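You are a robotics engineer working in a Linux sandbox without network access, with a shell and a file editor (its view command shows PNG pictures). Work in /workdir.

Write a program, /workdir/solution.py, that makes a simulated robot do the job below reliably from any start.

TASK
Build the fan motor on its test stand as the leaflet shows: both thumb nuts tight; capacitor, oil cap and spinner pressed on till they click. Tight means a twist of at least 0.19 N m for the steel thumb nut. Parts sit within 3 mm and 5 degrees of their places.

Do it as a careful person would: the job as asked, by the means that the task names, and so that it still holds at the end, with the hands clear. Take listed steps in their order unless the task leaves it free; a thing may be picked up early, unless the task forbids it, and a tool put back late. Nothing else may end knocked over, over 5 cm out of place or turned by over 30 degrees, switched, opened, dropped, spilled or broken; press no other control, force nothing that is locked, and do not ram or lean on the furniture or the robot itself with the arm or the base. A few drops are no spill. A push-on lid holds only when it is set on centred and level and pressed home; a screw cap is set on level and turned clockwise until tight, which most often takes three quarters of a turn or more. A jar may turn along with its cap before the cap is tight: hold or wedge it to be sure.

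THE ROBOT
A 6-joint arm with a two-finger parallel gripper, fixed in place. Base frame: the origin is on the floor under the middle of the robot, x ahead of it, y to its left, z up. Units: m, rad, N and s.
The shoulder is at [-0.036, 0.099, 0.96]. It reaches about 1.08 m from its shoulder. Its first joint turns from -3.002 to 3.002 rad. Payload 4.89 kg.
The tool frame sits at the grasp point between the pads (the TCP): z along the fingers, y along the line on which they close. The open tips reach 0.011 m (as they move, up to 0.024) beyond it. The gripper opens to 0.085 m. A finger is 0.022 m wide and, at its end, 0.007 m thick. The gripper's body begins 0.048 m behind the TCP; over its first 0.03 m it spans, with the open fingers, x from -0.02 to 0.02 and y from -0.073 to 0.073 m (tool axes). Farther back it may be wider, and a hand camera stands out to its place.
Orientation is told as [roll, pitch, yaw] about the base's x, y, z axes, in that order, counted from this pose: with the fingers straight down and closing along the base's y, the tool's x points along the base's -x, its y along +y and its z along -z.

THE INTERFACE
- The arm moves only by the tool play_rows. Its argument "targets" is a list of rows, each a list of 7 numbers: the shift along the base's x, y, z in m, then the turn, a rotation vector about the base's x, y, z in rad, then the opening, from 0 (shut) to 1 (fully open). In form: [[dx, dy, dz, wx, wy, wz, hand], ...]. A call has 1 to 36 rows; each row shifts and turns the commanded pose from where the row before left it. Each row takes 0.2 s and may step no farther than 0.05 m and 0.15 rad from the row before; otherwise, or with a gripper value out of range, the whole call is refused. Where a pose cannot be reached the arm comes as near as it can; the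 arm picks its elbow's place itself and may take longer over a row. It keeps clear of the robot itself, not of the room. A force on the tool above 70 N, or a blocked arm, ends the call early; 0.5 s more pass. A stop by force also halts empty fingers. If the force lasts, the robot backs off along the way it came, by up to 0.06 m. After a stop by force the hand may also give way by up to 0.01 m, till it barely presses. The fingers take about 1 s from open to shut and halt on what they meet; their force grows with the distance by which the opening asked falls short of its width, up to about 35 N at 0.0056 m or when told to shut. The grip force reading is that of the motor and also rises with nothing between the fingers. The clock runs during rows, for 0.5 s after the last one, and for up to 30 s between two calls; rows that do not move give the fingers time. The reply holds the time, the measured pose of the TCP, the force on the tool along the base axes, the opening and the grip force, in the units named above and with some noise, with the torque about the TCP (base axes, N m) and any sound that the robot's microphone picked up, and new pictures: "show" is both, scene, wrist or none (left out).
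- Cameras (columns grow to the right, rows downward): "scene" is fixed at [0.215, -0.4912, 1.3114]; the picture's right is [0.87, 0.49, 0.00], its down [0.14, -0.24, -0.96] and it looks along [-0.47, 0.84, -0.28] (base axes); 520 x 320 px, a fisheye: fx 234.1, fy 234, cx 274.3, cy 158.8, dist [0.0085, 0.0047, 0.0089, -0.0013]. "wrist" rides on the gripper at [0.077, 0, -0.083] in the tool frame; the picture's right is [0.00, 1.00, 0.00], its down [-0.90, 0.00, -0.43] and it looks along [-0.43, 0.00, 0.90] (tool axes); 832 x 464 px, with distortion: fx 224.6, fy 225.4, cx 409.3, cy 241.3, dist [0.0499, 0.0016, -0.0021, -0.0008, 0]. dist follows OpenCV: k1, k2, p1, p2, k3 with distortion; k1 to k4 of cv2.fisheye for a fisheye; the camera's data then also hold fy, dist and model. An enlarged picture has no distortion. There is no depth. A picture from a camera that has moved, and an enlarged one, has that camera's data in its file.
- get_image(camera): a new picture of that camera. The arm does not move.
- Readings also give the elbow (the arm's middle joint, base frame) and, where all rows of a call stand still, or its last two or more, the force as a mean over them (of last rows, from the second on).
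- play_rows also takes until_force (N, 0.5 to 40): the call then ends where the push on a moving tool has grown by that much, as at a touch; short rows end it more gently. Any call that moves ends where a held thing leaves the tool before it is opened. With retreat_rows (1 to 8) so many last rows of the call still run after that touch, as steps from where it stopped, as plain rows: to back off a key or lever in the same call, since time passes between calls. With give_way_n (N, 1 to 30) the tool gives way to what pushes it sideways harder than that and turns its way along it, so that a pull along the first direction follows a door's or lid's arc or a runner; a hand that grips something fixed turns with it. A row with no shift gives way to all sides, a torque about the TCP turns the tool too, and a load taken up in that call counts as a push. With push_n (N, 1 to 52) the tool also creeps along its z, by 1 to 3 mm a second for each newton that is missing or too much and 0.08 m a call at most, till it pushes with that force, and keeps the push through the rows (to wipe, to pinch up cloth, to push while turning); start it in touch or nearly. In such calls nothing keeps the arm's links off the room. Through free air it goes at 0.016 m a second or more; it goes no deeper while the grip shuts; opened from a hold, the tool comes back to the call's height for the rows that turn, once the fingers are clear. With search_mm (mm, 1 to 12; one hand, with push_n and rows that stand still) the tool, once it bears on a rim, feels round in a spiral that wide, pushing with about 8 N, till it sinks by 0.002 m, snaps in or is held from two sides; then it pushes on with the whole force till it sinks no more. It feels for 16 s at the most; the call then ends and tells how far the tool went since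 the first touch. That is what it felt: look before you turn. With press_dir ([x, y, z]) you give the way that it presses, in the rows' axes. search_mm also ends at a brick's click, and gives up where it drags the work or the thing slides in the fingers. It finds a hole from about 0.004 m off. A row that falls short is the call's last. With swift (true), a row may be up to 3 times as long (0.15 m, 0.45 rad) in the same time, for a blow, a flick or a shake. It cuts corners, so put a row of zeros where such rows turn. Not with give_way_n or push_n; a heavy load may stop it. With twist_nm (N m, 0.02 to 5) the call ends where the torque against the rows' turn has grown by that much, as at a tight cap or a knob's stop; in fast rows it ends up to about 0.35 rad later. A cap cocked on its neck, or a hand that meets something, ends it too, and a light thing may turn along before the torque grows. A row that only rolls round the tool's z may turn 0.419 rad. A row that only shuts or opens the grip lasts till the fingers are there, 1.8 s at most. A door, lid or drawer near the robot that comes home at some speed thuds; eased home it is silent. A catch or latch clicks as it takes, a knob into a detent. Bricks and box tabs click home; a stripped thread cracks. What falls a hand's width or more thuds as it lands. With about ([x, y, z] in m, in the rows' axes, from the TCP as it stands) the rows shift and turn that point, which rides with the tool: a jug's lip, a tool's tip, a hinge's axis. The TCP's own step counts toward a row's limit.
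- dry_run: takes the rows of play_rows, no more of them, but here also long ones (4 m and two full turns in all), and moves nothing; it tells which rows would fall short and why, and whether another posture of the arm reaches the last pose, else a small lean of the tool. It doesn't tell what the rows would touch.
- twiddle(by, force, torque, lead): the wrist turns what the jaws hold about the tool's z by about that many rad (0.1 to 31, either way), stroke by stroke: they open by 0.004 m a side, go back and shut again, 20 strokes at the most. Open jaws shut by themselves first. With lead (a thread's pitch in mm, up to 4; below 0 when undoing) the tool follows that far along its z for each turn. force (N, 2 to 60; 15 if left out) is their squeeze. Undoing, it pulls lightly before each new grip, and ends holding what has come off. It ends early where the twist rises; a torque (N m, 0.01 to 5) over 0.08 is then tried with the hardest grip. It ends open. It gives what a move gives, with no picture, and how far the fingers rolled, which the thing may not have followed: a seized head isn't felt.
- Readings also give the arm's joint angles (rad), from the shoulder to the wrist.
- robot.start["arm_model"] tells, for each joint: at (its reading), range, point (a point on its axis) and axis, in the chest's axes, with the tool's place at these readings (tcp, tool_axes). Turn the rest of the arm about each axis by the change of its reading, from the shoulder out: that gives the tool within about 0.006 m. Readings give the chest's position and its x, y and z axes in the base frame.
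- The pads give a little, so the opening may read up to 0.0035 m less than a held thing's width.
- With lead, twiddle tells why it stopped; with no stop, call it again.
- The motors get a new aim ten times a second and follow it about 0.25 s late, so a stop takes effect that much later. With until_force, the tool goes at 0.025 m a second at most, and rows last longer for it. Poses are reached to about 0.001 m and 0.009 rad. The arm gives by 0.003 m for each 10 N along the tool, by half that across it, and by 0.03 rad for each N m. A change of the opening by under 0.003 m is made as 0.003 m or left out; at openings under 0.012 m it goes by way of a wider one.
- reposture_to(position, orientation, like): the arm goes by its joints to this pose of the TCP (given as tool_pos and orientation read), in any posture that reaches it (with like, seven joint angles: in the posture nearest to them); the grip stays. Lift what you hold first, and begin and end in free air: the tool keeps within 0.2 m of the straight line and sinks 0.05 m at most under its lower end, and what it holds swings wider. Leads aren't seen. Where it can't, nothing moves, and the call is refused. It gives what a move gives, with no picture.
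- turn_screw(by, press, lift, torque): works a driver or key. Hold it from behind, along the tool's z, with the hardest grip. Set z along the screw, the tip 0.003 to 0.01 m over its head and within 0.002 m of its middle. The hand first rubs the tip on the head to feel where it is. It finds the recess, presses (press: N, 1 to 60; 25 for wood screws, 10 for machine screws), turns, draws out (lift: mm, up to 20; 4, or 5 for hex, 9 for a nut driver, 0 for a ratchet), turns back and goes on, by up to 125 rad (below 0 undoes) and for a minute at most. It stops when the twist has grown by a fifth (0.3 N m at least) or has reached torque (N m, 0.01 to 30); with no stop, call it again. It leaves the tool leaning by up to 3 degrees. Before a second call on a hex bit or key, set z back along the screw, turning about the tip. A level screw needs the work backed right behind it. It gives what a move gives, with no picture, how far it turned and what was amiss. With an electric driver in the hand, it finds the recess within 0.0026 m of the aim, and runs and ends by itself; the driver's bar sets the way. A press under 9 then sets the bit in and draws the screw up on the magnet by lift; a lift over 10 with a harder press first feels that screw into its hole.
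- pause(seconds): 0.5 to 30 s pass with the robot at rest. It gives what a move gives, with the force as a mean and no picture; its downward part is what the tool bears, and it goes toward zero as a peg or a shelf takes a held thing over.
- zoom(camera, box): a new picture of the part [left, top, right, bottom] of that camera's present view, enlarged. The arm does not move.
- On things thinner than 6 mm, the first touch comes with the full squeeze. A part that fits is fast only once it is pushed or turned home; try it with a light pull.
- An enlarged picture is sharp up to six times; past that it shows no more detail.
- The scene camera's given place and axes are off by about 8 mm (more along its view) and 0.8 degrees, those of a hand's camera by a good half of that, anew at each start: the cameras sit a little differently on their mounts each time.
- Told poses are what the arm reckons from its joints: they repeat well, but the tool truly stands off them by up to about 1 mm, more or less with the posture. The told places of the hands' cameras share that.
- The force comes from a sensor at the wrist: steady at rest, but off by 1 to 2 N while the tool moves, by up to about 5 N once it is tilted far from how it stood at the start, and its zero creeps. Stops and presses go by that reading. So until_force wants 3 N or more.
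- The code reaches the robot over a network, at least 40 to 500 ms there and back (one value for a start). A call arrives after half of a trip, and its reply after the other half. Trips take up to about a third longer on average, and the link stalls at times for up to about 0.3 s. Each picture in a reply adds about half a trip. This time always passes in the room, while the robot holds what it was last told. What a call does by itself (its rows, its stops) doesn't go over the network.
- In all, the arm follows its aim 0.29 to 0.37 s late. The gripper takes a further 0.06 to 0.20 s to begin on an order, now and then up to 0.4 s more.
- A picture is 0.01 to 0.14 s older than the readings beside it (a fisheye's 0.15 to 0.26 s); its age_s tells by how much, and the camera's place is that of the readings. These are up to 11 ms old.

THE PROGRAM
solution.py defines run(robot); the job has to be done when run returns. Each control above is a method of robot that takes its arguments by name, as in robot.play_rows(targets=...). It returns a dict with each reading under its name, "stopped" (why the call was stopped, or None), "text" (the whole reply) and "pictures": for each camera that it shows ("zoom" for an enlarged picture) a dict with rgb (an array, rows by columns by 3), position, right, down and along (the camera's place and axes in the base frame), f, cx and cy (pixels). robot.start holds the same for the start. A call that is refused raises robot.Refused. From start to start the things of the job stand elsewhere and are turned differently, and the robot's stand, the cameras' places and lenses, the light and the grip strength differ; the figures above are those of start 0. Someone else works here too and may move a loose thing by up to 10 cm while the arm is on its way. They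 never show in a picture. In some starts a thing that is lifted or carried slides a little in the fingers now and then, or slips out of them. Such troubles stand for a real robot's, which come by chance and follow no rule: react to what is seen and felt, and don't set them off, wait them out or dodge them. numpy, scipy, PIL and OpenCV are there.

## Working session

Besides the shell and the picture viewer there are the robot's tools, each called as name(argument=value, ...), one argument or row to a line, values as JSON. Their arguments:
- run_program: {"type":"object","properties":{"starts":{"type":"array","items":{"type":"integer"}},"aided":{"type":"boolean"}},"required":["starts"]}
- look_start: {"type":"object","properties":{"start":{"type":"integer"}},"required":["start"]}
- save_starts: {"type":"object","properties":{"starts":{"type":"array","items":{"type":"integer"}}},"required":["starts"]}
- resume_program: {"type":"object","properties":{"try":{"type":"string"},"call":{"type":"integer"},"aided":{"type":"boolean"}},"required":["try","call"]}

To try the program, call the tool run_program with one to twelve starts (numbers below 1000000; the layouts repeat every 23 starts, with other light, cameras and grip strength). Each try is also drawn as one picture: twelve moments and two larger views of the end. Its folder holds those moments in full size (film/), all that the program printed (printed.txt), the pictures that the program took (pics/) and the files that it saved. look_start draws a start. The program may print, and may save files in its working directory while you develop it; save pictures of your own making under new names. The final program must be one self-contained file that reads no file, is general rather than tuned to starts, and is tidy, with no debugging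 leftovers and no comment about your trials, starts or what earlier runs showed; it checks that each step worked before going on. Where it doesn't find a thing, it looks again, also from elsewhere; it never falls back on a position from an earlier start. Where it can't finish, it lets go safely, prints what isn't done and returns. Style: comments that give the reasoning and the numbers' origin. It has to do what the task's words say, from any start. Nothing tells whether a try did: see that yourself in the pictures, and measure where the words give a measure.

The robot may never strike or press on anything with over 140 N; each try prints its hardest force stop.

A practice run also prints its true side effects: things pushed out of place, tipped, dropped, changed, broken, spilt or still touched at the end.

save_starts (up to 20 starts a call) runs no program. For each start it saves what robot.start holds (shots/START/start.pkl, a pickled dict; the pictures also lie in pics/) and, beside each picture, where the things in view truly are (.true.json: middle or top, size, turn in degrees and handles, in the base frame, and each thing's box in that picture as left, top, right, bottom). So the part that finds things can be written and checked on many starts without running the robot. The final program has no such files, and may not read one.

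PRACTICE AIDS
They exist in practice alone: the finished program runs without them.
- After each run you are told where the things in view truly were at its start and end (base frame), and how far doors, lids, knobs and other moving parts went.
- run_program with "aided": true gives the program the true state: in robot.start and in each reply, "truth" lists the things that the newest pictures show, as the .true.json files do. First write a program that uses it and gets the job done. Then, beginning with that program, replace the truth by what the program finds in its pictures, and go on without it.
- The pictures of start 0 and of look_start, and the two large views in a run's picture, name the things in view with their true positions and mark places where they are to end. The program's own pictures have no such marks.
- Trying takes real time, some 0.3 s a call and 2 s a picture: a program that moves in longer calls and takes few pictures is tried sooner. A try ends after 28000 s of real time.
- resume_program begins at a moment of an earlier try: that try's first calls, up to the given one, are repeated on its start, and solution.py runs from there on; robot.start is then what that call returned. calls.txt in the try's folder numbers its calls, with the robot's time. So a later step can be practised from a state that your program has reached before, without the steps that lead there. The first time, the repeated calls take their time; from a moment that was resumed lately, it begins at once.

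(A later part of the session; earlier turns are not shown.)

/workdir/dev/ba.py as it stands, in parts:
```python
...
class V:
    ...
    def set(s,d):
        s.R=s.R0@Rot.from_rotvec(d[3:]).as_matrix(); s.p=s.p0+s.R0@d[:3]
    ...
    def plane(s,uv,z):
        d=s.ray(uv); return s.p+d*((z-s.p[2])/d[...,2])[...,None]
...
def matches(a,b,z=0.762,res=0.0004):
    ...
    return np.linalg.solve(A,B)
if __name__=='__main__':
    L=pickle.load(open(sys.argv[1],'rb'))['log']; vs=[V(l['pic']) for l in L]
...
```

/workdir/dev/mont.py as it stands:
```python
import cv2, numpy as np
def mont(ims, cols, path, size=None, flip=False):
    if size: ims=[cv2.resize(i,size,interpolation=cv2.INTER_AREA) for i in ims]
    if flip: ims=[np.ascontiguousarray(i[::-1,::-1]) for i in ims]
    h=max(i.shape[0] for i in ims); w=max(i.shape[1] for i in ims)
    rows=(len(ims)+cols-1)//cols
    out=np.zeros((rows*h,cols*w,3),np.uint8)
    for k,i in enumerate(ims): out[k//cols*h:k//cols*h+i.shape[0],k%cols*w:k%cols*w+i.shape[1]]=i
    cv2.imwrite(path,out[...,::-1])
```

```bash
cd /workdir && cat > dev/ba2.py <<'E'
import sys; sys.path.insert(0,'dev')
from ba import *
D=pickle.load(open(sys.argv[1],'rb')); L=D['log']; vs=[V(l['pic']) for l in L]
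am=D['start']['arm_model']
d0=np.load('dev/d0.npy')
for v in vs: v.set(d0); v.f0=v.f; v.c0=v.c.copy()
import os
if os.path.exists('dev/M.pkl'): M=pickle.load(open('dev/M.pkl','rb'))
else:
    M={}
    for i in range(len(vs)):
        for j in range(i):
            if np.linalg.norm(vs[i].p-vs[j].p)<0.03: continue
            m=matches(vs[i],vs[j],0.76)
            if m is None: continue
            e=np.linalg.norm(vs[i].plane(m[0],.7602)-vs[j].plane(m[1],.7602),axis=1)<0.0012
            if e.sum()>8: M[i,j]=(m[0][e],m[1][e])
    pickle.dump(M,open('dev/M.pkl','wb'))
def axes(q):
    R=np.eye(3);t=np.zeros(3);out=[]
    for k in range(7):
        a=np.array(am['axis'][k]);p=np.array(am['point'][k])+[0,0,.96]
        if k==2: continue
        out.append((R@a,R@p+t))
        Rk=Rot.from_rotvec(a*(q[k]-am['at'][k])).as_matrix()
        t=t+R@(p-Rk@p);R=R@Rk
    return out
AX=[axes(l['q']) for l in L]
def res(x,mode):
    for k,v in enumerate(vs):
        v.set(x[:6]*1e-3); v.f=v.f0; v.c=v.c0
        if 'f' in mode: v.f=v.f0*(1+x[7]*1e-3); v.c=v.c0+x[8:10]*1e-3*v.f0
        if 'j' in mode:
            for (a,p),e in zip(AX[k],x[10:16]*1e-3):
                v.p=v.p+e*np.cross(a,v.p-p); v.R=Rot.from_rotvec(a*e).as_matrix()@v.R
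        if 'p' in mode:
            v.p=v.p+x[16+6*k:19+6*k]*1e-3; v.R=Rot.from_rotvec(x[19+6*k:22+6*k]*1e-3).as_matrix()@v.R
    z=0.76+x[6]*1e-3
    out=[(vs[i].plane(m[0],z)-vs[j].plane(m[1],z))[:,:2].ravel()*1000 for (i,j),m in M.items()]
    return np.concatenate(out+[x[7:10]*0.01,x[10:16]*0.05,x[16:]*0.3])
for mode in ('','f','j','fj','p','fp'):
    x=np.zeros(16+(6*len(vs) if 'p' in mode else 0)); x[:6]=d0*1e3
    r=least_squares(res,x,loss='soft_l1',f_scale=0.3,args=(mode,),max_nfev=12)
    print(mode,np.round(r.x[:16],2),'med',np.median(abs(r.fun[:-len(x)])))
print(np.round(r.x[16:].reshape(-1,6),2)[:12])
E
time python3 dev/ba2.py runs/007_start0/log.pkl
```

```text
 [-3.39  1.77 -1.35  3.78 -9.28  4.52  0.26  0.    0.    0.    0.    0.
  0.    0.    0.    0.  ] med 0.1983334063416775
f [-3.33  1.77 -1.42  4.32 -8.59  4.59  0.26  0.33  0.92 -0.56  0.    0.
  0.    0.    0.    0.  ] med 0.19940576080268446
j [ -1.33   1.63  -0.75   4.38 -21.92  32.66   0.67  -0.     0.     0.
  23.75  -1.73   1.55   2.47   0.08 -30.64] med 0.16615277865017486
fj [ -1.07   1.6   -0.46   5.07 -22.14  34.97   0.72  -0.82   1.14  -0.81
  20.38  -1.74   1.55   2.53   0.   -33.12] med 0.16357898292818085
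p [-3.84  2.41 -1.16  4.13 -7.97  3.15  0.98 -0.   -0.   -0.   -0.   -0.
  0.   -0.   -0.    0.  ] med 0.06810261265921547
fp [-3.89  2.23 -1.25  4.33 -8.34  3.2   0.66  0.15 -0.59 -0.04  0.    0.
 -0.    0.   -0.    0.  ] med 0.06815689756267673
[[ 0.26 -0.07  0.03 -0.28  0.1  -0.18]
 [ 0.17 -0.12 -0.42 -0.51 -0.85 -0.47]
 [-0.06 -0.02  0.05  0.98 -0.91 -0.39]
 [-0.27 -0.25  0.21  0.4  -0.91 -0.34]
 [ 0.29 -0.04 -0.42 -0.73 -0.55  0.11]
 [ 0.32  0.11  0.08 -0.39 -0.08 -0.68]
 [-0.22 -0.41  0.24 -0.08 -0.83  0.52]
 [-0.19  0.39 -0.23 -0.77 -1.91  0.47]
 [-0.21 -0.32  0.05 -0.06  0.04 -0.21]
 [-0.25 -0.69  0.17 -0.39 -0.57  0.19]
 [ 0.    0.    0.    0.    0.   -0.  ]
 [-0.   -0.    0.    0.    0.   -0.  ]]
real	0m49.885s
user	0m57.268s
sys	0m2.199s
```

```bash
cd /workdir
cat > dev/base.py <<'E'
import numpy as np, cv2, pickle
from scipy.spatial.transform import Rotation as Rot
D = np.radians
R0 = np.diag([-1.0, 1.0, -1.0])
def rpy(o): return Rot.from_euler('xyz', o).as_matrix() @ R0
def rz(a): return Rot.from_euler('z', a).as_matrix()
class Arm:
    def __init__(s, robot):
        s.r = robot; s.last = robot.start; s.hand = 1.0
    @property
    def p(s): return np.array(s.last['tool_pos'])
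    @property
    def R(s): return rpy(s.last['orientation'])
    def go(s, p=None, R=None, hand=None, step=0.045, rstep=0.14, still=2, **kw):
        p = s.p if p is None else np.array(p, float); R = s.R if R is None else R
        hand = s.hand if hand is None else hand
        d = p - s.p; w = Rot.from_matrix(R @ s.R.T).as_rotvec()
        n = max(1, int(np.ceil(max(np.linalg.norm(d)/step, np.linalg.norm(w)/rstep))))
        rows = [[*map(float, d/n), *map(float, w/n), hand]]*n + [[0,0,0,0,0,0,hand]]*still
        while rows:
            s.last = s.r.play_rows(targets=rows[:36], **kw); rows = rows[36:]
        s.hand = hand
        return s.last
    def show(s, tag=''):
        l = s.last
        print(tag, l['clock'], l['tool_pos'], l['orientation'], 'F', l['force'], 'w', l['width'], l['finger_force'], l['stopped'], [k for k in l if k not in ('stopped', 'text', 'clock', 'tool_pos', 'orientation', 'force', 'wrist_torque', 'width', 'finger_force', 'joint angles', 'elbow', "joints allow a turn about the tool's z of", 'chest position', 'chest axes', 'truth', 'pictures')])
CAMT = np.array([0.077, 0, -0.083]); 
def tool_R(yaw, tilt=0.0, az=None):
    az = yaw if az is None else az
    return Rot.from_rotvec(-tilt*np.array([-np.sin(az), np.cos(az), 0])).as_matrix() @ rz(yaw) @ R0
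def proj(pic, P):
    d = np.asarray(P) - pic['position']
    x, y = d@pic['right']/(d@pic['along']), d@pic['down']/(d@pic['along'])
    k1, k2, p1, p2, k3 = pic.get('dist', np.zeros(5)); r2 = x*x+y*y; k = 1+k1*r2+k2*r2*r2+k3*r2**3
    xd = x*k+2*p1*x*y+p2*(r2+2*x*x); yd = y*k+p1*(r2+2*y*y)+2*p2*x*y
    return np.array([pic['f']*xd+pic['cx'], pic.get('fy', pic['f'])*yd+pic['cy']])
LOG = []
def snap(a, P=None, mag=3.0, tag='', c=None):
    w = a.r.start['pictures']['wrist']
    if P is not None:
        R = a.R; Rs = rpy(a.r.start['orientation']); T = R@Rs.T
        pic = dict(w, position=a.p+T@(w['position']-np.array(a.r.start['tool_pos'])), right=T@w['right'], down=T@w['down'], along=T@w['along'])
        c = proj(pic, P)
    h = np.array([416, 232])/mag; c = np.clip(c, h, np.array([832, 464])-h)
    z = a.r.zoom(camera='wrist', box=[float(v) for v in (*(c-h), *(c+h))])
    LOG.append(dict(tag=tag, pic=z['pictures']['zoom'], tool_pos=a.last['tool_pos'], orientation=a.last['orientation'], width=a.last['width'], q=a.last['joint angles'], truth=z.get('truth')))
    return z
def look(a, P, yaw, tilt, dist, mag, tag='', off=np.radians(12), az=None):
    R = tool_R(yaw, tilt, az)
    ray = R @ np.array([-np.sin(off), 0, np.cos(off)])
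    a.go(np.array(P)-dist*ray-R@CAMT, R)
    return snap(a, P, mag, tag)
def save(robot):
    pickle.dump(dict(start={k: v for k, v in robot.start.items()}, log=LOG), open('log.pkl', 'wb'))
E
cat dev/base.py > solution.py && cat >> solution.py <<'E'
def run(robot):
    a = Arm(robot); R = tool_R(D(45))
    a.go([0.5, 0.45, 1.0], R); a.show()
    P = np.array([0.64, 0.68, 0.76]); P = np.array([0.57, 0.715, 0.76])
    p0 = P+[0.01,0.01,0.10]
    a.go(p0+[0,0,.05], R); a.go(p0, R, still=0); a.show('s0'); snap(a, P, 4, 'still0')
    for i in range(2): a.last = robot.pause(seconds=0.5); a.show('p'); snap(a, P, 4, 'same')
    for d in ([.02,0,0],[-.02,0,0],[0,.02,0],[0,-.02,0],[0,0,.02],[0,0,-.02]):
        a.go(p0+d, R); snap(a, P, 4, 'off'); a.go(p0, R); a.show(); snap(a, P, 4, 'back')
    for d in ([.04,.04,0],[0,0,.08],[0.04,-0.04,0],[0,0,-.05]):
        a.go(p0+d, R); snap(a, P, 4, 'far')
    for w in (1.0, 0.7, 0.45, 0.25, 0.0):
        a.go(P+[0.02,0,0.04], R, hand=w, still=4); snap(a, None, 2.5, 'fingers', c=[416, 320])
        a.go(P+[0.02,0,0.0], R, step=0.002, still=0, until_force=4); a.show('touch')
        if w==1.0: print(a.last['text'])
        a.last = robot.pause(seconds=0.5); a.show('  rest')
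    a.go(a.p+[0,0,0.1])
    print(robot.dry_run(targets=[[0.3,0.3,0,0,0,0,1]]))
    save(robot)
E
```

```text
(no output)
```

run_program(
  starts=[0],
)

```text
start 0: the program ran to its end; ended at 79 s after 62 calls; force stops 0; side effects: none; picture: runs/008_start0/film.png
truly, at the start (base frame, m): motor test stand middle [0.527, 0.601, 0.812], turned -145.0 degrees; rubber mount middle [0.34, 0.737, 0.776], turned 136.0 degrees; rubber mount middle [0.421, 0.739, 0.776], turned -68.0 degrees; red rear bracket middle [0.449, 0.682, 0.777], turned 49.0 degrees; sleeve bearing middle [0.375, 0.724, 0.776], turned 66.0 degrees; felt ring middle [0.272, 0.819, 0.778], turned -40.0 degrees; sleeve bearing middle [0.395, 0.766, 0.776], turned 77.0 degrees; felt ring middle [0.318, 0.78, 0.778], turned -40.0 degrees; wound stator middle [0.451, 0.798, 0.785], turned -40.0 degrees; cage rotor middle [0.689, 0.514, 0.833], turned 150.0 degrees; yellow spacer middle [0.666, 0.636, 0.765], turned -127.0 degrees; silver front bracket middle [0.343, 0.863, 0.782], turned -40.0 degrees; teal fan blade middle [0.818, 0.371, 0.783], turned 90.0 degrees; steel thumb nut middle [0.582, 0.378, 0.778], turned -174.0 degrees; steel thumb nut middle [0.649, 0.478, 0.778], turned -42.0 degrees; black oil cap middle [0.665, 0.294, 0.777], turned 104.0 degrees
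truly, at the end (base frame, m): motor test stand middle [0.527, 0.601, 0.812], turned -145.0 degrees; rubber mount middle [0.421, 0.739, 0.776], turned -68.0 degrees; red rear bracket middle [0.449, 0.682, 0.777], turned 49.0 degrees; sleeve bearing middle [0.375, 0.724, 0.776], turned 66.0 degrees; sleeve bearing middle [0.395, 0.766, 0.776], turned 77.0 degrees; felt ring middle [0.318, 0.78, 0.778], turned -40.0 degrees; wound stator middle [0.451, 0.798, 0.785], turned -40.0 degrees; cage rotor middle [0.689, 0.514, 0.833], turned 150.0 degrees; yellow spacer middle [0.666, 0.636, 0.765], turned -127.0 degrees; silver front bracket middle [0.343, 0.863, 0.782], turned -40.0 degrees; teal fan blade middle [0.818, 0.371, 0.783], turned 90.0 degrees; steel thumb nut middle [0.582, 0.378, 0.778], turned -174.0 degrees; steel thumb nut middle [0.649, 0.478, 0.778], turned -42.0 degrees; black oil cap middle [0.665, 0.294, 0.777], turned 104.0 degrees; cream spinner middle [0.701, 0.259, 0.779], turned -155.0 degrees; blue run capacitor middle [0.492, 0.929, 0.773], turned -131.0 degrees

clock: 48.8
tool_pos: [0.5901, 0.715, 0.771]
orientation: [0.0, 0.0, 0.785]
force: [1.0, 0.4, 0.1]
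wrist_torque: [-0.01, 0.12, 0.02]
width: 0.0852
finger_force: 0.5
joint angles: [0.782, 1.222, 0.0, 0.588, 1.808, 1.571, -0.003]
elbow: [0.3382, 0.2861, 1.106]
joints allow a turn about the tool's z of: [2.967, -2.967]
chest position: [0.0001, -0.0, 0.9601]
chest axes: [[1.0, 0.0, 0.0], [0.0, 1.0, 0.0], [0.0, 0.0, 1.0]]
stopped in row 18: the force on the tool changed by as much as was asked; the commanded pose now lies on the row's line, as far along as the tool got
  rest 50.1 [0.5901, 0.715, 0.7711] [0.0, 0.0, 0.785] F [0.8, 0.3, 0.0] w 0.0852 0.3 None ['mean force']
touch 55.8 [0.5902, 0.7149, 0.7792] [0.0, 0.002, 0.785] F [0.7, 0.3, -0.3] w 0.06 0.0 stopped in row 13: the force on the tool changed by as much as was asked; the commanded pose now lies on the row's line, as far along as the tool got ['stopped in row 13']
  rest 57.0 [0.5902, 0.7149, 0.7792] [0.0, 0.002, 0.785] F [0.8, 0.1, -0.5] w 0.06 0.1 None ['mean force']
touch 62.4 [0.5896, 0.7152, 0.7831] [0.0, 0.002, 0.785] F [0.5, 0.1, -0.3] w 0.0379 0.0 stopped in row 11: the force on the tool changed by as much as was asked; the commanded pose now lies on the row's line, as far along as the tool got ['stopped in row 11']
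  rest 63.7 [0.5897, 0.7152, 0.7831] [0.0, 0.002, 0.785] F [0.5, 0.2, -0.7] w 0.0379 0.1 None ['mean force']
touch 68.8 [0.59, 0.7151, 0.7843] [0.0, 0.002, 0.786] F [0.1, 1.1, -0.3] w 0.0208 0.0 stopped in row 10: the force on the tool changed by as much as was asked; the commanded pose now lies on the row's line, as far along as the tool got ['stopped in row 10']
  rest 70.2 [0.59, 0.7151, 0.7844] [0.0, 0.002, 0.786] F [0.1, 0.6, -0.2] w 0.0208 0.0 None ['mean force']
touch 75.5 [0.5901, 0.7152, 0.7844] [0.0, 0.002, 0.786] F [0.6, 0.3, 0.0] w 0.0 28.0 stopped in row 11: the force on the tool changed by as much as was asked; the commanded pose now lies on the row's line, as far along as the tool got ['stopped in row 11']
  rest 76.8 [0.5901, 0.7152, 0.7844] [0.0, 0.002, 0.786] F [0.4, 0.4, -0.2] w 0.0 27.9 None ['mean force']
{'stopped': None, 'text': 'would fall short: row 1 (row 1: joint 3 at its end (1 is at the shoulder); short by 0.402 m and 0.0 rad; no clear posture reaches the last pose from here)', 'would fall short': 'row 1 (row 1: joint 3 at its end (1 is at the shoulder); short by 0.402 m and 0.0 rad; no clear posture reaches the last pose from here)', 'pictures': {}}
```

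```bash
cd /workdir && head -18 runs/008_start0/printed.txt | cut -c1-120; cat > dev/ba3.py <<'E'
import sys; sys.path.insert(0,'dev')
from ba import *
from mont import mont
D=pickle.load(open(sys.argv[1],'rb')); L=D['log']; vs=[V(l['pic']) for l in L]
d0=np.load('dev/d0.npy')
for v in vs: v.set(d0)
for l,v in zip(L,vs):
    if l['tag']=='fingers': continue
    m=matches(vs[1],v,0.7602,0.00025)
    e=(vs[1].plane(m[0],.7602)-v.plane(m[1],.7602))[:,:2]*1000
    k=np.linalg.norm(e,axis=1)<1.5
    print(l['tag'],np.round(v.p-vs[1].p,4),k.sum(),np.round(np.median(e[k],0),3),np.round(1.48*np.median(abs(e[k]-np.median(e[k],0)),0),3))
mont([l['pic']['rgb'] for l in L if l['tag']=='fingers'][:4],2,'pics/v.png',size=(624,346))
E
python3 dev/ba3.py runs/008_start0/log.pkl
```

```text
 2.4 [0.4996, 0.4495, 0.9999] [0.002, -0.004, 0.785] F [0.7, -0.4, -0.3] w 0.0852 0.0 None ['mean force']
s0 6.5 [0.5802, 0.7249, 0.86] [0.0, 0.002, 0.785] F [0.9, 0.3, -0.4] w 0.0852 0.0 None []
p 8.2 [0.5801, 0.7249, 0.86] [0.0, 0.0, 0.785] F [0.8, 0.4, -0.3] w 0.0852 0.0 None ['mean force']
p 9.9 [0.5801, 0.7249, 0.8599] [0.0, 0.0, 0.785] F [0.6, 0.3, -0.6] w 0.0852 0.0 None ['mean force']
 13.8 [0.5806, 0.7252, 0.86] [0.0, 0.0, 0.785] F [0.9, 0.4, -1.2] w 0.0852 0.1 None ['mean force']
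 17.7 [0.5803, 0.7247, 0.8598] [0.0, 0.002, 0.785] F [0.9, 0.1, -1.0] w 0.0852 0.1 None ['mean force']
 21.5 [0.5807, 0.7248, 0.8595] [0.0, 0.0, 0.785] F [0.4, 0.9, -0.8] w 0.0852 0.1 None ['mean force']
 25.4 [0.5799, 0.7248, 0.8599] [0.0, 0.0, 0.785] F [0.6, -0.1, -0.4] w 0.0852 0.0 None ['mean force']
 29.3 [0.5801, 0.7246, 0.8595] [0.0, 0.0, 0.785] F [0.5, 0.2, -0.6] w 0.0852 0.0 None ['mean force']
 33.1 [0.5797, 0.7252, 0.8599] [0.0, 0.0, 0.795] F [0.5, 0.5, -1.4] w 0.0852 0.0 None ['mean force']
touch 48.8 [0.5901, 0.715, 0.771] [0.0, 0.0, 0.785] F [1.0, 0.4, 0.1] w 0.0852 0.5 stopped in row 18: the force on the t
clock: 48.8
tool_pos: [0.5901, 0.715, 0.771]
orientation: [0.0, 0.0, 0.785]
force: [1.0, 0.4, 0.1]
wrist_torque: [-0.01, 0.12, 0.02]
width: 0.0852
finger_force: 0.5
still0 [ 0.      0.0001 -0.    ] 40 [ 0.001 -0.026] [0.029 0.062]
same [0. 0. 0.] 145 [-0. -0.] [0.002 0.002]
same [ 0.  0. -0.] 47 [-0.     0.005] [0.043 0.034]
off [0.0196 0.0002 0.0006] 33 [0.01  0.044] [0.082 0.079]
back [ 0.0004 -0.0001  0.0001] 34 [0.057 0.257] [0.044 0.037]
off [-0.021  -0.0004  0.0002] 29 [ 0.017 -0.023] [0.07  0.078]
back [ 0.0001 -0.      0.0001] 42 [-0.171 -0.002] [0.063 0.06 ]
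off [-0.0005  0.0203  0.0003] 40 [-0.217  0.004] [0.055 0.059]
back [ 0.0004 -0.0001 -0.0002] 38 [ 0.003 -0.009] [0.045 0.033]
off [-0.0006 -0.0201  0.0006] 29 [ 0.15  -0.014] [0.07  0.066]
back [-0.0002 -0.0001  0.0002] 45 [-0.085 -0.05 ] [0.084 0.052]
off [-0.0006  0.0005  0.0203] 33 [0.042 0.139] [0.058 0.094]
back [-0.0002 -0.0004 -0.0002] 33 [0.049 0.055] [0.037 0.052]
off [-0.0004  0.0007 -0.0196] 33 [0.226 0.08 ] [0.084 0.104]
back [-0.0001 -0.0001  0.0002] 36 [ 0.012 -0.03 ] [0.055 0.05 ]
far [ 0.016   0.0158 -0.0005] 38 [0.023 0.101] [0.058 0.074]
far [-0.0006 -0.0003  0.0808] 29 [0.193 0.309] [0.115 0.1  ]
far [ 0.0397 -0.0401  0.0001] 27 [ 0.105 -0.17 ] [0.089 0.063]
far [-0.0005  0.0004 -0.0495] 26 [-0.013 -0.033] [0.105 0.055]
```

View /workdir/pics/v.png

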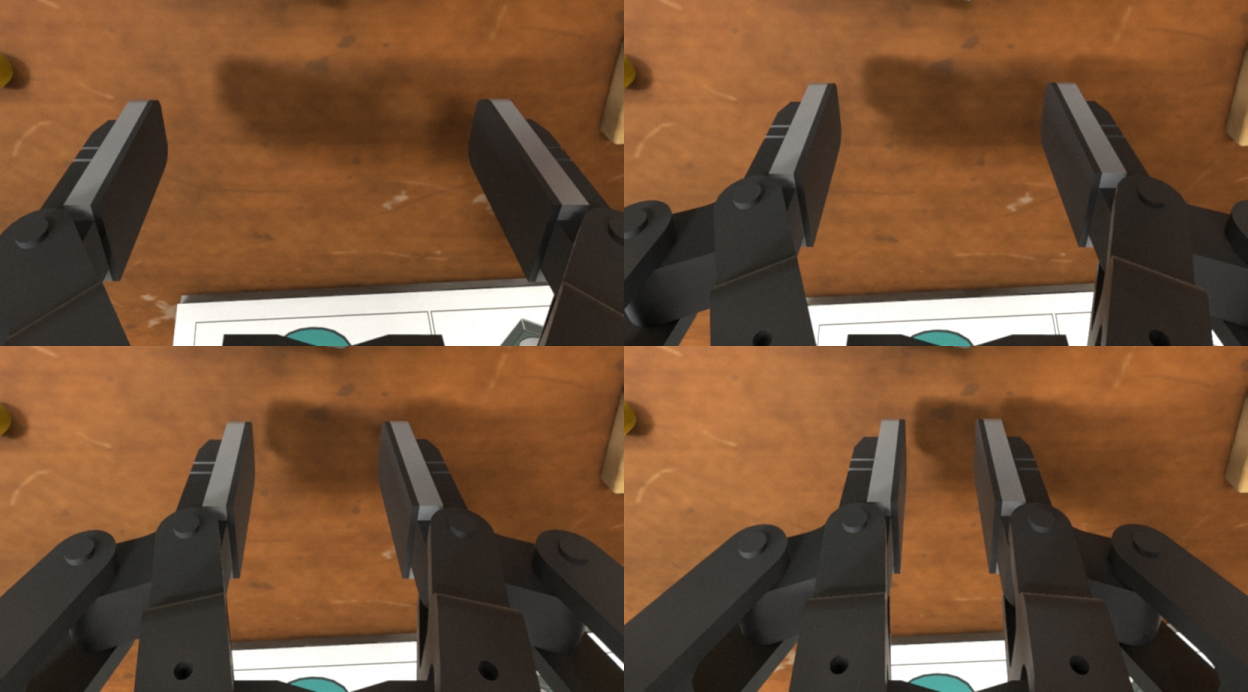

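```bash
cd /workdir
mkdir -p src && cat > dev/fit0.py <<'E'
import sys; sys.path.insert(0,'dev')
from ba import *
from mont import mont
MM=1e-3
class Shape:
    def __init__(s, tubes=(), blocks=(), rims=(), n=48):
        s.tubes=np.array(tubes,float).reshape(-1,5)*MM   # x y r z0 z1
        s.blocks=[(np.array(o,float)*MM,a*MM,b*MM) for o,a,b in blocks]
        P=[];T=[]
        th=np.arange(n)*2*np.pi/n; c,si=np.cos(th),np.sin(th)
        for x,y,r,z in [(x,y,r,z) for x,y,r,a,b in s.tubes for z in (a,b)]+list(np.array(rims,float).reshape(-1,4)*MM):
            P.append(np.c_[x+r*c,y+r*si,np.full(n,z)]);T.append(np.c_[-si,c,0*c])
        k=(np.arange(16)+.5)/16
        for o,a,b in s.blocks:
            for p,q in zip(o,np.roll(o,-1,0)):
                for A,B in ((np.r_[p,a],np.r_[q,a]),(np.r_[p,b],np.r_[q,b]),(np.r_[p,a],np.r_[p,b])):
                    P.append(A+k[:,None]*(B-A));T.append(np.tile((B-A)/np.linalg.norm(B-A),(16,1)))
        s.P=np.vstack(P);s.T=np.vstack(T)
    def edges(s,C):
        P=[s.P];T=[s.T];k=(np.arange(10)+.5)/10
        for x,y,r,a,b in s.tubes:
            d=C[:2]-[x,y];dt=np.arccos(min(1,r/np.hypot(*d)));t0=np.arctan2(d[1],d[0])
            for t in (t0-dt,t0+dt):
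                P.append(np.c_[np.full(10,x+r*np.cos(t)),np.full(10,y+r*np.sin(t)),a+k*(b-a)]);T.append(np.tile([0,0,1.],(10,1)))
        return np.vstack(P),np.vstack(T)
    def hides(s,P,C,e=0.15*MM):
        d=C-P;hid=np.zeros(len(P),bool);dz=np.where(abs(d[:,2])<1e-9,1e-9,d[:,2])
        def slab(a,b):
            u,v=(a+e-P[:,2])/dz,(b-e-P[:,2])/dz
            return np.maximum(np.minimum(u,v),0),np.minimum(np.maximum(u,v),1)
        for x,y,r,a,b in s.tubes:
            lo,hi=slab(a,b);q=P[:,:2]-[x,y];A=(d[:,:2]**2).sum(1)+1e-15;B=(q*d[:,:2]).sum(1)
            disc=B*B-A*((q*q).sum(1)-(r-e)**2);w=np.sqrt(np.maximum(disc,0))
            hid|=(disc>0)&(np.maximum(lo,(-B-w)/A)<np.minimum(hi,(-B+w)/A))
        for o,a,b in s.blocks:
            lo,hi=slab(a,b);ed=np.roll(o,-1,0)-o;N=np.c_[ed[:,1],-ed[:,0]];N/=np.linalg.norm(N,axis=1,keepdims=True)
            gap=(N*o).sum(1)-e-P[:,:2]@N.T;rate=d[:,:2]@N.T;rate=np.where(abs(rate)<1e-12,1e-12,rate);t=gap/rate
            hid|=np.maximum(lo,np.where(rate<0,t,-1).max(1))<np.minimum(hi,np.where(rate>0,t,2).min(1))
        return hid
def rect(a,b): return [(-a/2,-b/2),(a/2,-b/2),(a/2,b/2),(-a/2,b/2)]
def corr(v,uv,n,k):
    if not hasattr(v,'im'): v.im=cv2.GaussianBlur(v.rgb.astype(np.float32),(0,0),0.9)
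    s=np.arange(-k-2,k+3.)
    q=(uv[:,None]+s[None,:,None]*n[:,None]).astype(np.float32)
    pr=cv2.remap(v.im,q[...,0],q[...,1],cv2.INTER_LINEAR,borderMode=cv2.BORDER_REPLICATE)
    g=np.linalg.norm(pr[:,2:]-pr[:,:-2],axis=2)
    m=g[:,1:-1];pk=(m>=g[:,:-2])&(m>g[:,2:])
    sc=pk*np.minimum(m,40)*np.exp(-0.5*(s[2:-2]/(0.7*k))**2);i=sc.argmax(1);r=np.arange(len(i))
    a,b,c=g[r,i],g[r,i+1],g[r,i+2]
    return s[2:-2][i]+0.5*(a-c)/np.minimum(a-2*b+c,-1e-6),np.clip((b-4)/16,0,1)*pk[r,i]
def fit(make,dims,R,t,vs,free,ks=(30,20,14,10,6,4,3,3,3,3),shift=True):
    dims=dict(dims); nv=len(vs); sh=np.zeros((nv,2))
    def geo(dims,R,t,v):
        S=make(**dims);C=(v.p-t)@R;P,T=S.edges(C);return S,C,P,T
    for it,k in enumerate(ks):
        Js=[];rs=[];ws=[];fr=free if it>=2 else []
        for vi,v in enumerate(vs):
            S,C,P,T=geo(dims,R,t,v);W=P@R.T+t;uv=v.proj(W)+sh[vi];tv=v.proj(W+1e-4*T@R.T)+sh[vi]-uv
            n=np.c_[-tv[:,1],tv[:,0]]/np.linalg.norm(tv,axis=1,keepdims=True)
            ok=~S.hides(P,C)&(uv>3).all(1)&(uv<[828,457]).all(1)
            if not ok.any(): continue
            d,w=corr(v,uv[ok],n[ok],k);J=[]
            for j in range(6+len(fr)):
                e=np.zeros(6);dd=dict(dims)
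                if j<6: e[j]=1e-5 if j<3 else 1e-3; P2=P
                else: dd[fr[j-6]]+=0.01; P2=geo(dd,R,t,v)[2]
                J.append((((v.proj(P2@(Rot.from_rotvec(e[3:]).as_matrix()@R).T+t+e[:3])+sh[vi]-uv)*n).sum(1))[ok])
            Z=np.zeros((ok.sum(),2*nv));Z[:,2*vi:2*vi+2]=n[ok]*shift
            Js.append(np.c_[np.array(J).T,Z]);rs.append(d);ws.append(w)
        J=np.vstack(Js);r=np.concatenate(rs);w0=np.concatenate(ws);x=np.zeros(J.shape[1])
        for _ in range(5):
            w=w0/(1+((r-J@x)/(0.25*k))**2)
            reg=np.r_[np.full(3,1e-5),np.full(3,1e-3),np.full(len(fr),1e-3),np.full(2*nv,2.)]
            x=np.linalg.solve((J.T*w)@J+np.diag(reg),(J.T*w)@r-np.r_[np.zeros(6+len(fr)),2*sh.ravel()])
        t=t+x[:3]*1e-5;R=Rot.from_rotvec(x[3:6]*1e-3).as_matrix()@R
        for j,f in enumerate(fr): dims[f]+=x[6+j]*0.01
        sh+=x[6+len(fr):].reshape(-1,2)
    ims=[]
    for vi,v in enumerate(vs):
        S,C,P,T=geo(dims,R,t,v);uv=v.proj(P@R.T+t)[~S.hides(P,C)]+sh[vi];im=v.rgb.copy()
        for u in uv: cv2.circle(im,tuple(np.round(u*16).astype(int)),20,(0,255,0),-1,cv2.LINE_AA,4)
        ims.append(im)
    return dims,R,t,ims
if __name__=='__main__':
    L=pickle.load(open('runs/007_start0/log.pkl','rb'))['log']; vs=[V(l['pic']) for l in L]
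    for v in vs: v.set(np.load('dev/d0.npy'))
    ring=lambda r,h,b:Shape([(0,0,r,0,h)],rims=[(0,0,b,h)])
    Z=lambda y:Rot.from_euler('z',y,degrees=True).as_matrix()
    red=lambda a,b,t,s,pr,h,hr,sr,sh,si:Shape([(s,0,pr,t,h),(-s,0,pr,t,h),(0,0,sr,t,sh)],[(rect(a,b),0,t)],[(s,0,hr,h),(-s,0,hr,h),(0,0,si,sh)])
    sil=lambda a,b,t0,t,s,pr,hr,sr,sh,si:Shape([(s,0,pr,0,t0),(-s,0,pr,0,t0),(0,0,sr,t,sh)],[(rect(a,b),t0,t)],[(s,0,hr,t),(-s,0,hr,t),(0,0,si,sh)])
    sta=lambda a,b,c,e,z0,z1,r,ri,h,s,hr:Shape([(0,0,r,z1,h)],[([(-a+c,-b),(a-c,-b),(a,-b+e),(a,b-e),(a-c,b),(-a+c,b),(-a,b-e),(-a,-b+e)],z0,z1)],[(s,0,hr,z1),(-s,0,hr,z1),(0,0,ri,h)])
    stand=lambda a,b,t,s,r,h,x,y,ro,ri,hs:Shape([(s,0,r,t,h),(-s,0,r,t,h),(x,y,ro,t,hs)],[(rect(a,b),0,t)],[(x,y,ri,hs)])
    rot=lambda r,z0,z1,rs,z2,r2,h:Shape([(0,0,rs,0,z0),(0,0,r,z0,z1),(0,0,rs,z1,z2),(0,0,r2,z2,h)])
    nut=lambda rc,z0,r,h,b:Shape([(0,0,rc,0,z0),(0,0,r,z0,h)],rims=[(0,0,b,h)])
    Rr=Rot.from_rotvec(np.radians(-19)*np.array([np.cos(np.radians(49)),np.sin(np.radians(49)),0])).as_matrix()
    jobs=dict(
      mount=(ring,dict(r=9,h=14,b=3.4),Z(0),[.421,.739,.769],[10,11,7]),
      bearing=(ring,dict(r=8,h=14,b=4.4),Z(0),[.395,.766,.769],[10,11,7]),
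      spacer=(ring,dict(r=7,h=11,b=4.4),Z(0),[.666,.636,.760],[18,19,6]),
      felt=(ring,dict(r=14,h=7,b=8.4),Z(0),[.318,.78,.775],[12,13]),
      cap=(ring,dict(r=17,h=17,b=4.7),Z(0),[.665,.294,.769],[24,25]),
      hub=(ring,dict(r=13,h=28,b=3),Z(0),[.818,.371,.769],[26,27]),
      nut=(nut,dict(rc=6.5,z0=6,r=12.2,h=19,b=3.2),Z(0),[.582,.378,.769],[22,23]),
      rotor=(rot,dict(r=19.3,z0=19,z1=41,rs=4,z2=85,r2=3,h=120),Z(0),[.689,.514,.773],[20,21]),
      red=(red,dict(a=88,b=36,t=6,s=35,pr=6.5,h=24,hr=3.4,sr=12,sh=12,si=8.3),Rr.T@Z(49),[.446,.6845,.766],[8,9,7,6]),
      silver=(sil,dict(a=88,b=36,t0=15,t=21,s=35,pr=6.5,hr=3.4,sr=12,sh=27,si=8.3),Z(-40),[.343,.863,.769],[16,17,13]),
      stator=(sta,dict(a=43,b=29,c=13,e=13,z0=6,z1=26,r=27,ri=21,h=32,s=35,hr=3.4),Z(-40),[.451,.798,.769],[14,15,7]),
      stand=(stand,dict(a=170,b=120,t=12,s=35,r=3,h=104,x=62,y=-39,ro=16.5,ri=13.4,hs=22),Z(-145),[.527,.601,.76],[0,1,2,3,6,7]))
    out=[]
    for name in sys.argv[1:] or jobs:
        mk,dims,R,t,idx=jobs[name]
        d,R,t,ims=fit(mk,dims,R,np.array(t),[vs[i] for i in idx],list(dims),ks=(12,10,8,8,6,6,4,4,3,3,3,3))
        print(name,{k:round(float(v),2) for k,v in d.items()},np.round(t,4),np.round(R[:,2],3)); out+=ims[-2:]
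    mont(out,2,'pics/v.png',flip=True)
E
python3 dev/fit0.py mount bearing spacer felt cap hub nut; python3 dev/fit0.py rotor red silver stator stand
```

```text
mount {'r': 8.95, 'h': 13.48, 'b': 3.45} [0.4197 0.7401 0.7698] [ 0.003 -0.001  1.   ]
bearing {'r': 7.75, 'h': 13.97, 'b': 4.15} [0.3941 0.7671 0.7697] [0.006 0.001 1.   ]
spacer {'r': 7.09, 'h': 11.02, 'b': 4.23} [0.6653 0.6372 0.7601] [-0.    -0.005  1.   ]
felt {'r': 14.0, 'h': 7.03, 'b': 8.2} [0.3163 0.7805 0.7758] [ 0.002 -0.003  1.   ]
cap {'r': 17.15, 'h': 16.97, 'b': 4.85} [0.6642 0.2958 0.7694] [ 0.006 -0.002  1.   ]
hub {'r': 14.87, 'h': 28.68, 'b': 3.1} [0.8175 0.3737 0.7694] [-0.022 -0.058  0.998]
nut {'rc': 6.91, 'z0': 9.04, 'r': 12.55, 'h': 20.01, 'b': 3.25} [0.5807 0.379  0.7682] [0.004 0.002 1.   ]
rotor {'r': 18.05, 'z0': 19.2, 'z1': 42.74, 'rs': 3.53, 'z2': 80.4, 'r2': 1.25, 'h': 120.01} [0.6887 0.5151 0.773 ] [-0.007 -0.008  1.   ]
red {'a': 88.11, 'b': 35.64, 't': 5.68, 's': 36.01, 'pr': 6.96, 'h': 23.73, 'hr': 3.4, 'sr': 11.96, 'sh': 11.72, 'si': 8.02} [0.4451 0.6862 0.7669] [ 0.247 -0.209  0.946]
silver {'a': 87.73, 'b': 35.66, 't0': 15.09, 't': 20.68, 's': 35.94, 'pr': 7.07, 'hr': 3.58, 'sr': 11.93, 'sh': 26.94, 'si': 8.06} [0.3414 0.8643 0.77  ] [ 0.    -0.005  1.   ]
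stator {'a': 42.88, 'b': 28.94, 'c': 14.93, 'e': 14.98, 'z0': 7.36, 'z1': 25.4, 'r': 27.72, 'ri': 21.27, 'h': 31.26, 's': 35.92, 'hr': 3.47} [0.4494 0.7987 0.7696] [ 0.001 -0.004  1.   ]
stand {'a': 169.29, 'b': 119.28, 't': 12.45, 's': 36.0, 'r': 2.58, 'h': 102.96, 'x': 63.72, 'y': -38.31, 'ro': 14.95, 'ri': 14.91, 'hs': 22.73} [0.5257 0.6022 0.7617] [ 0.003 -0.002  1.   ]
```

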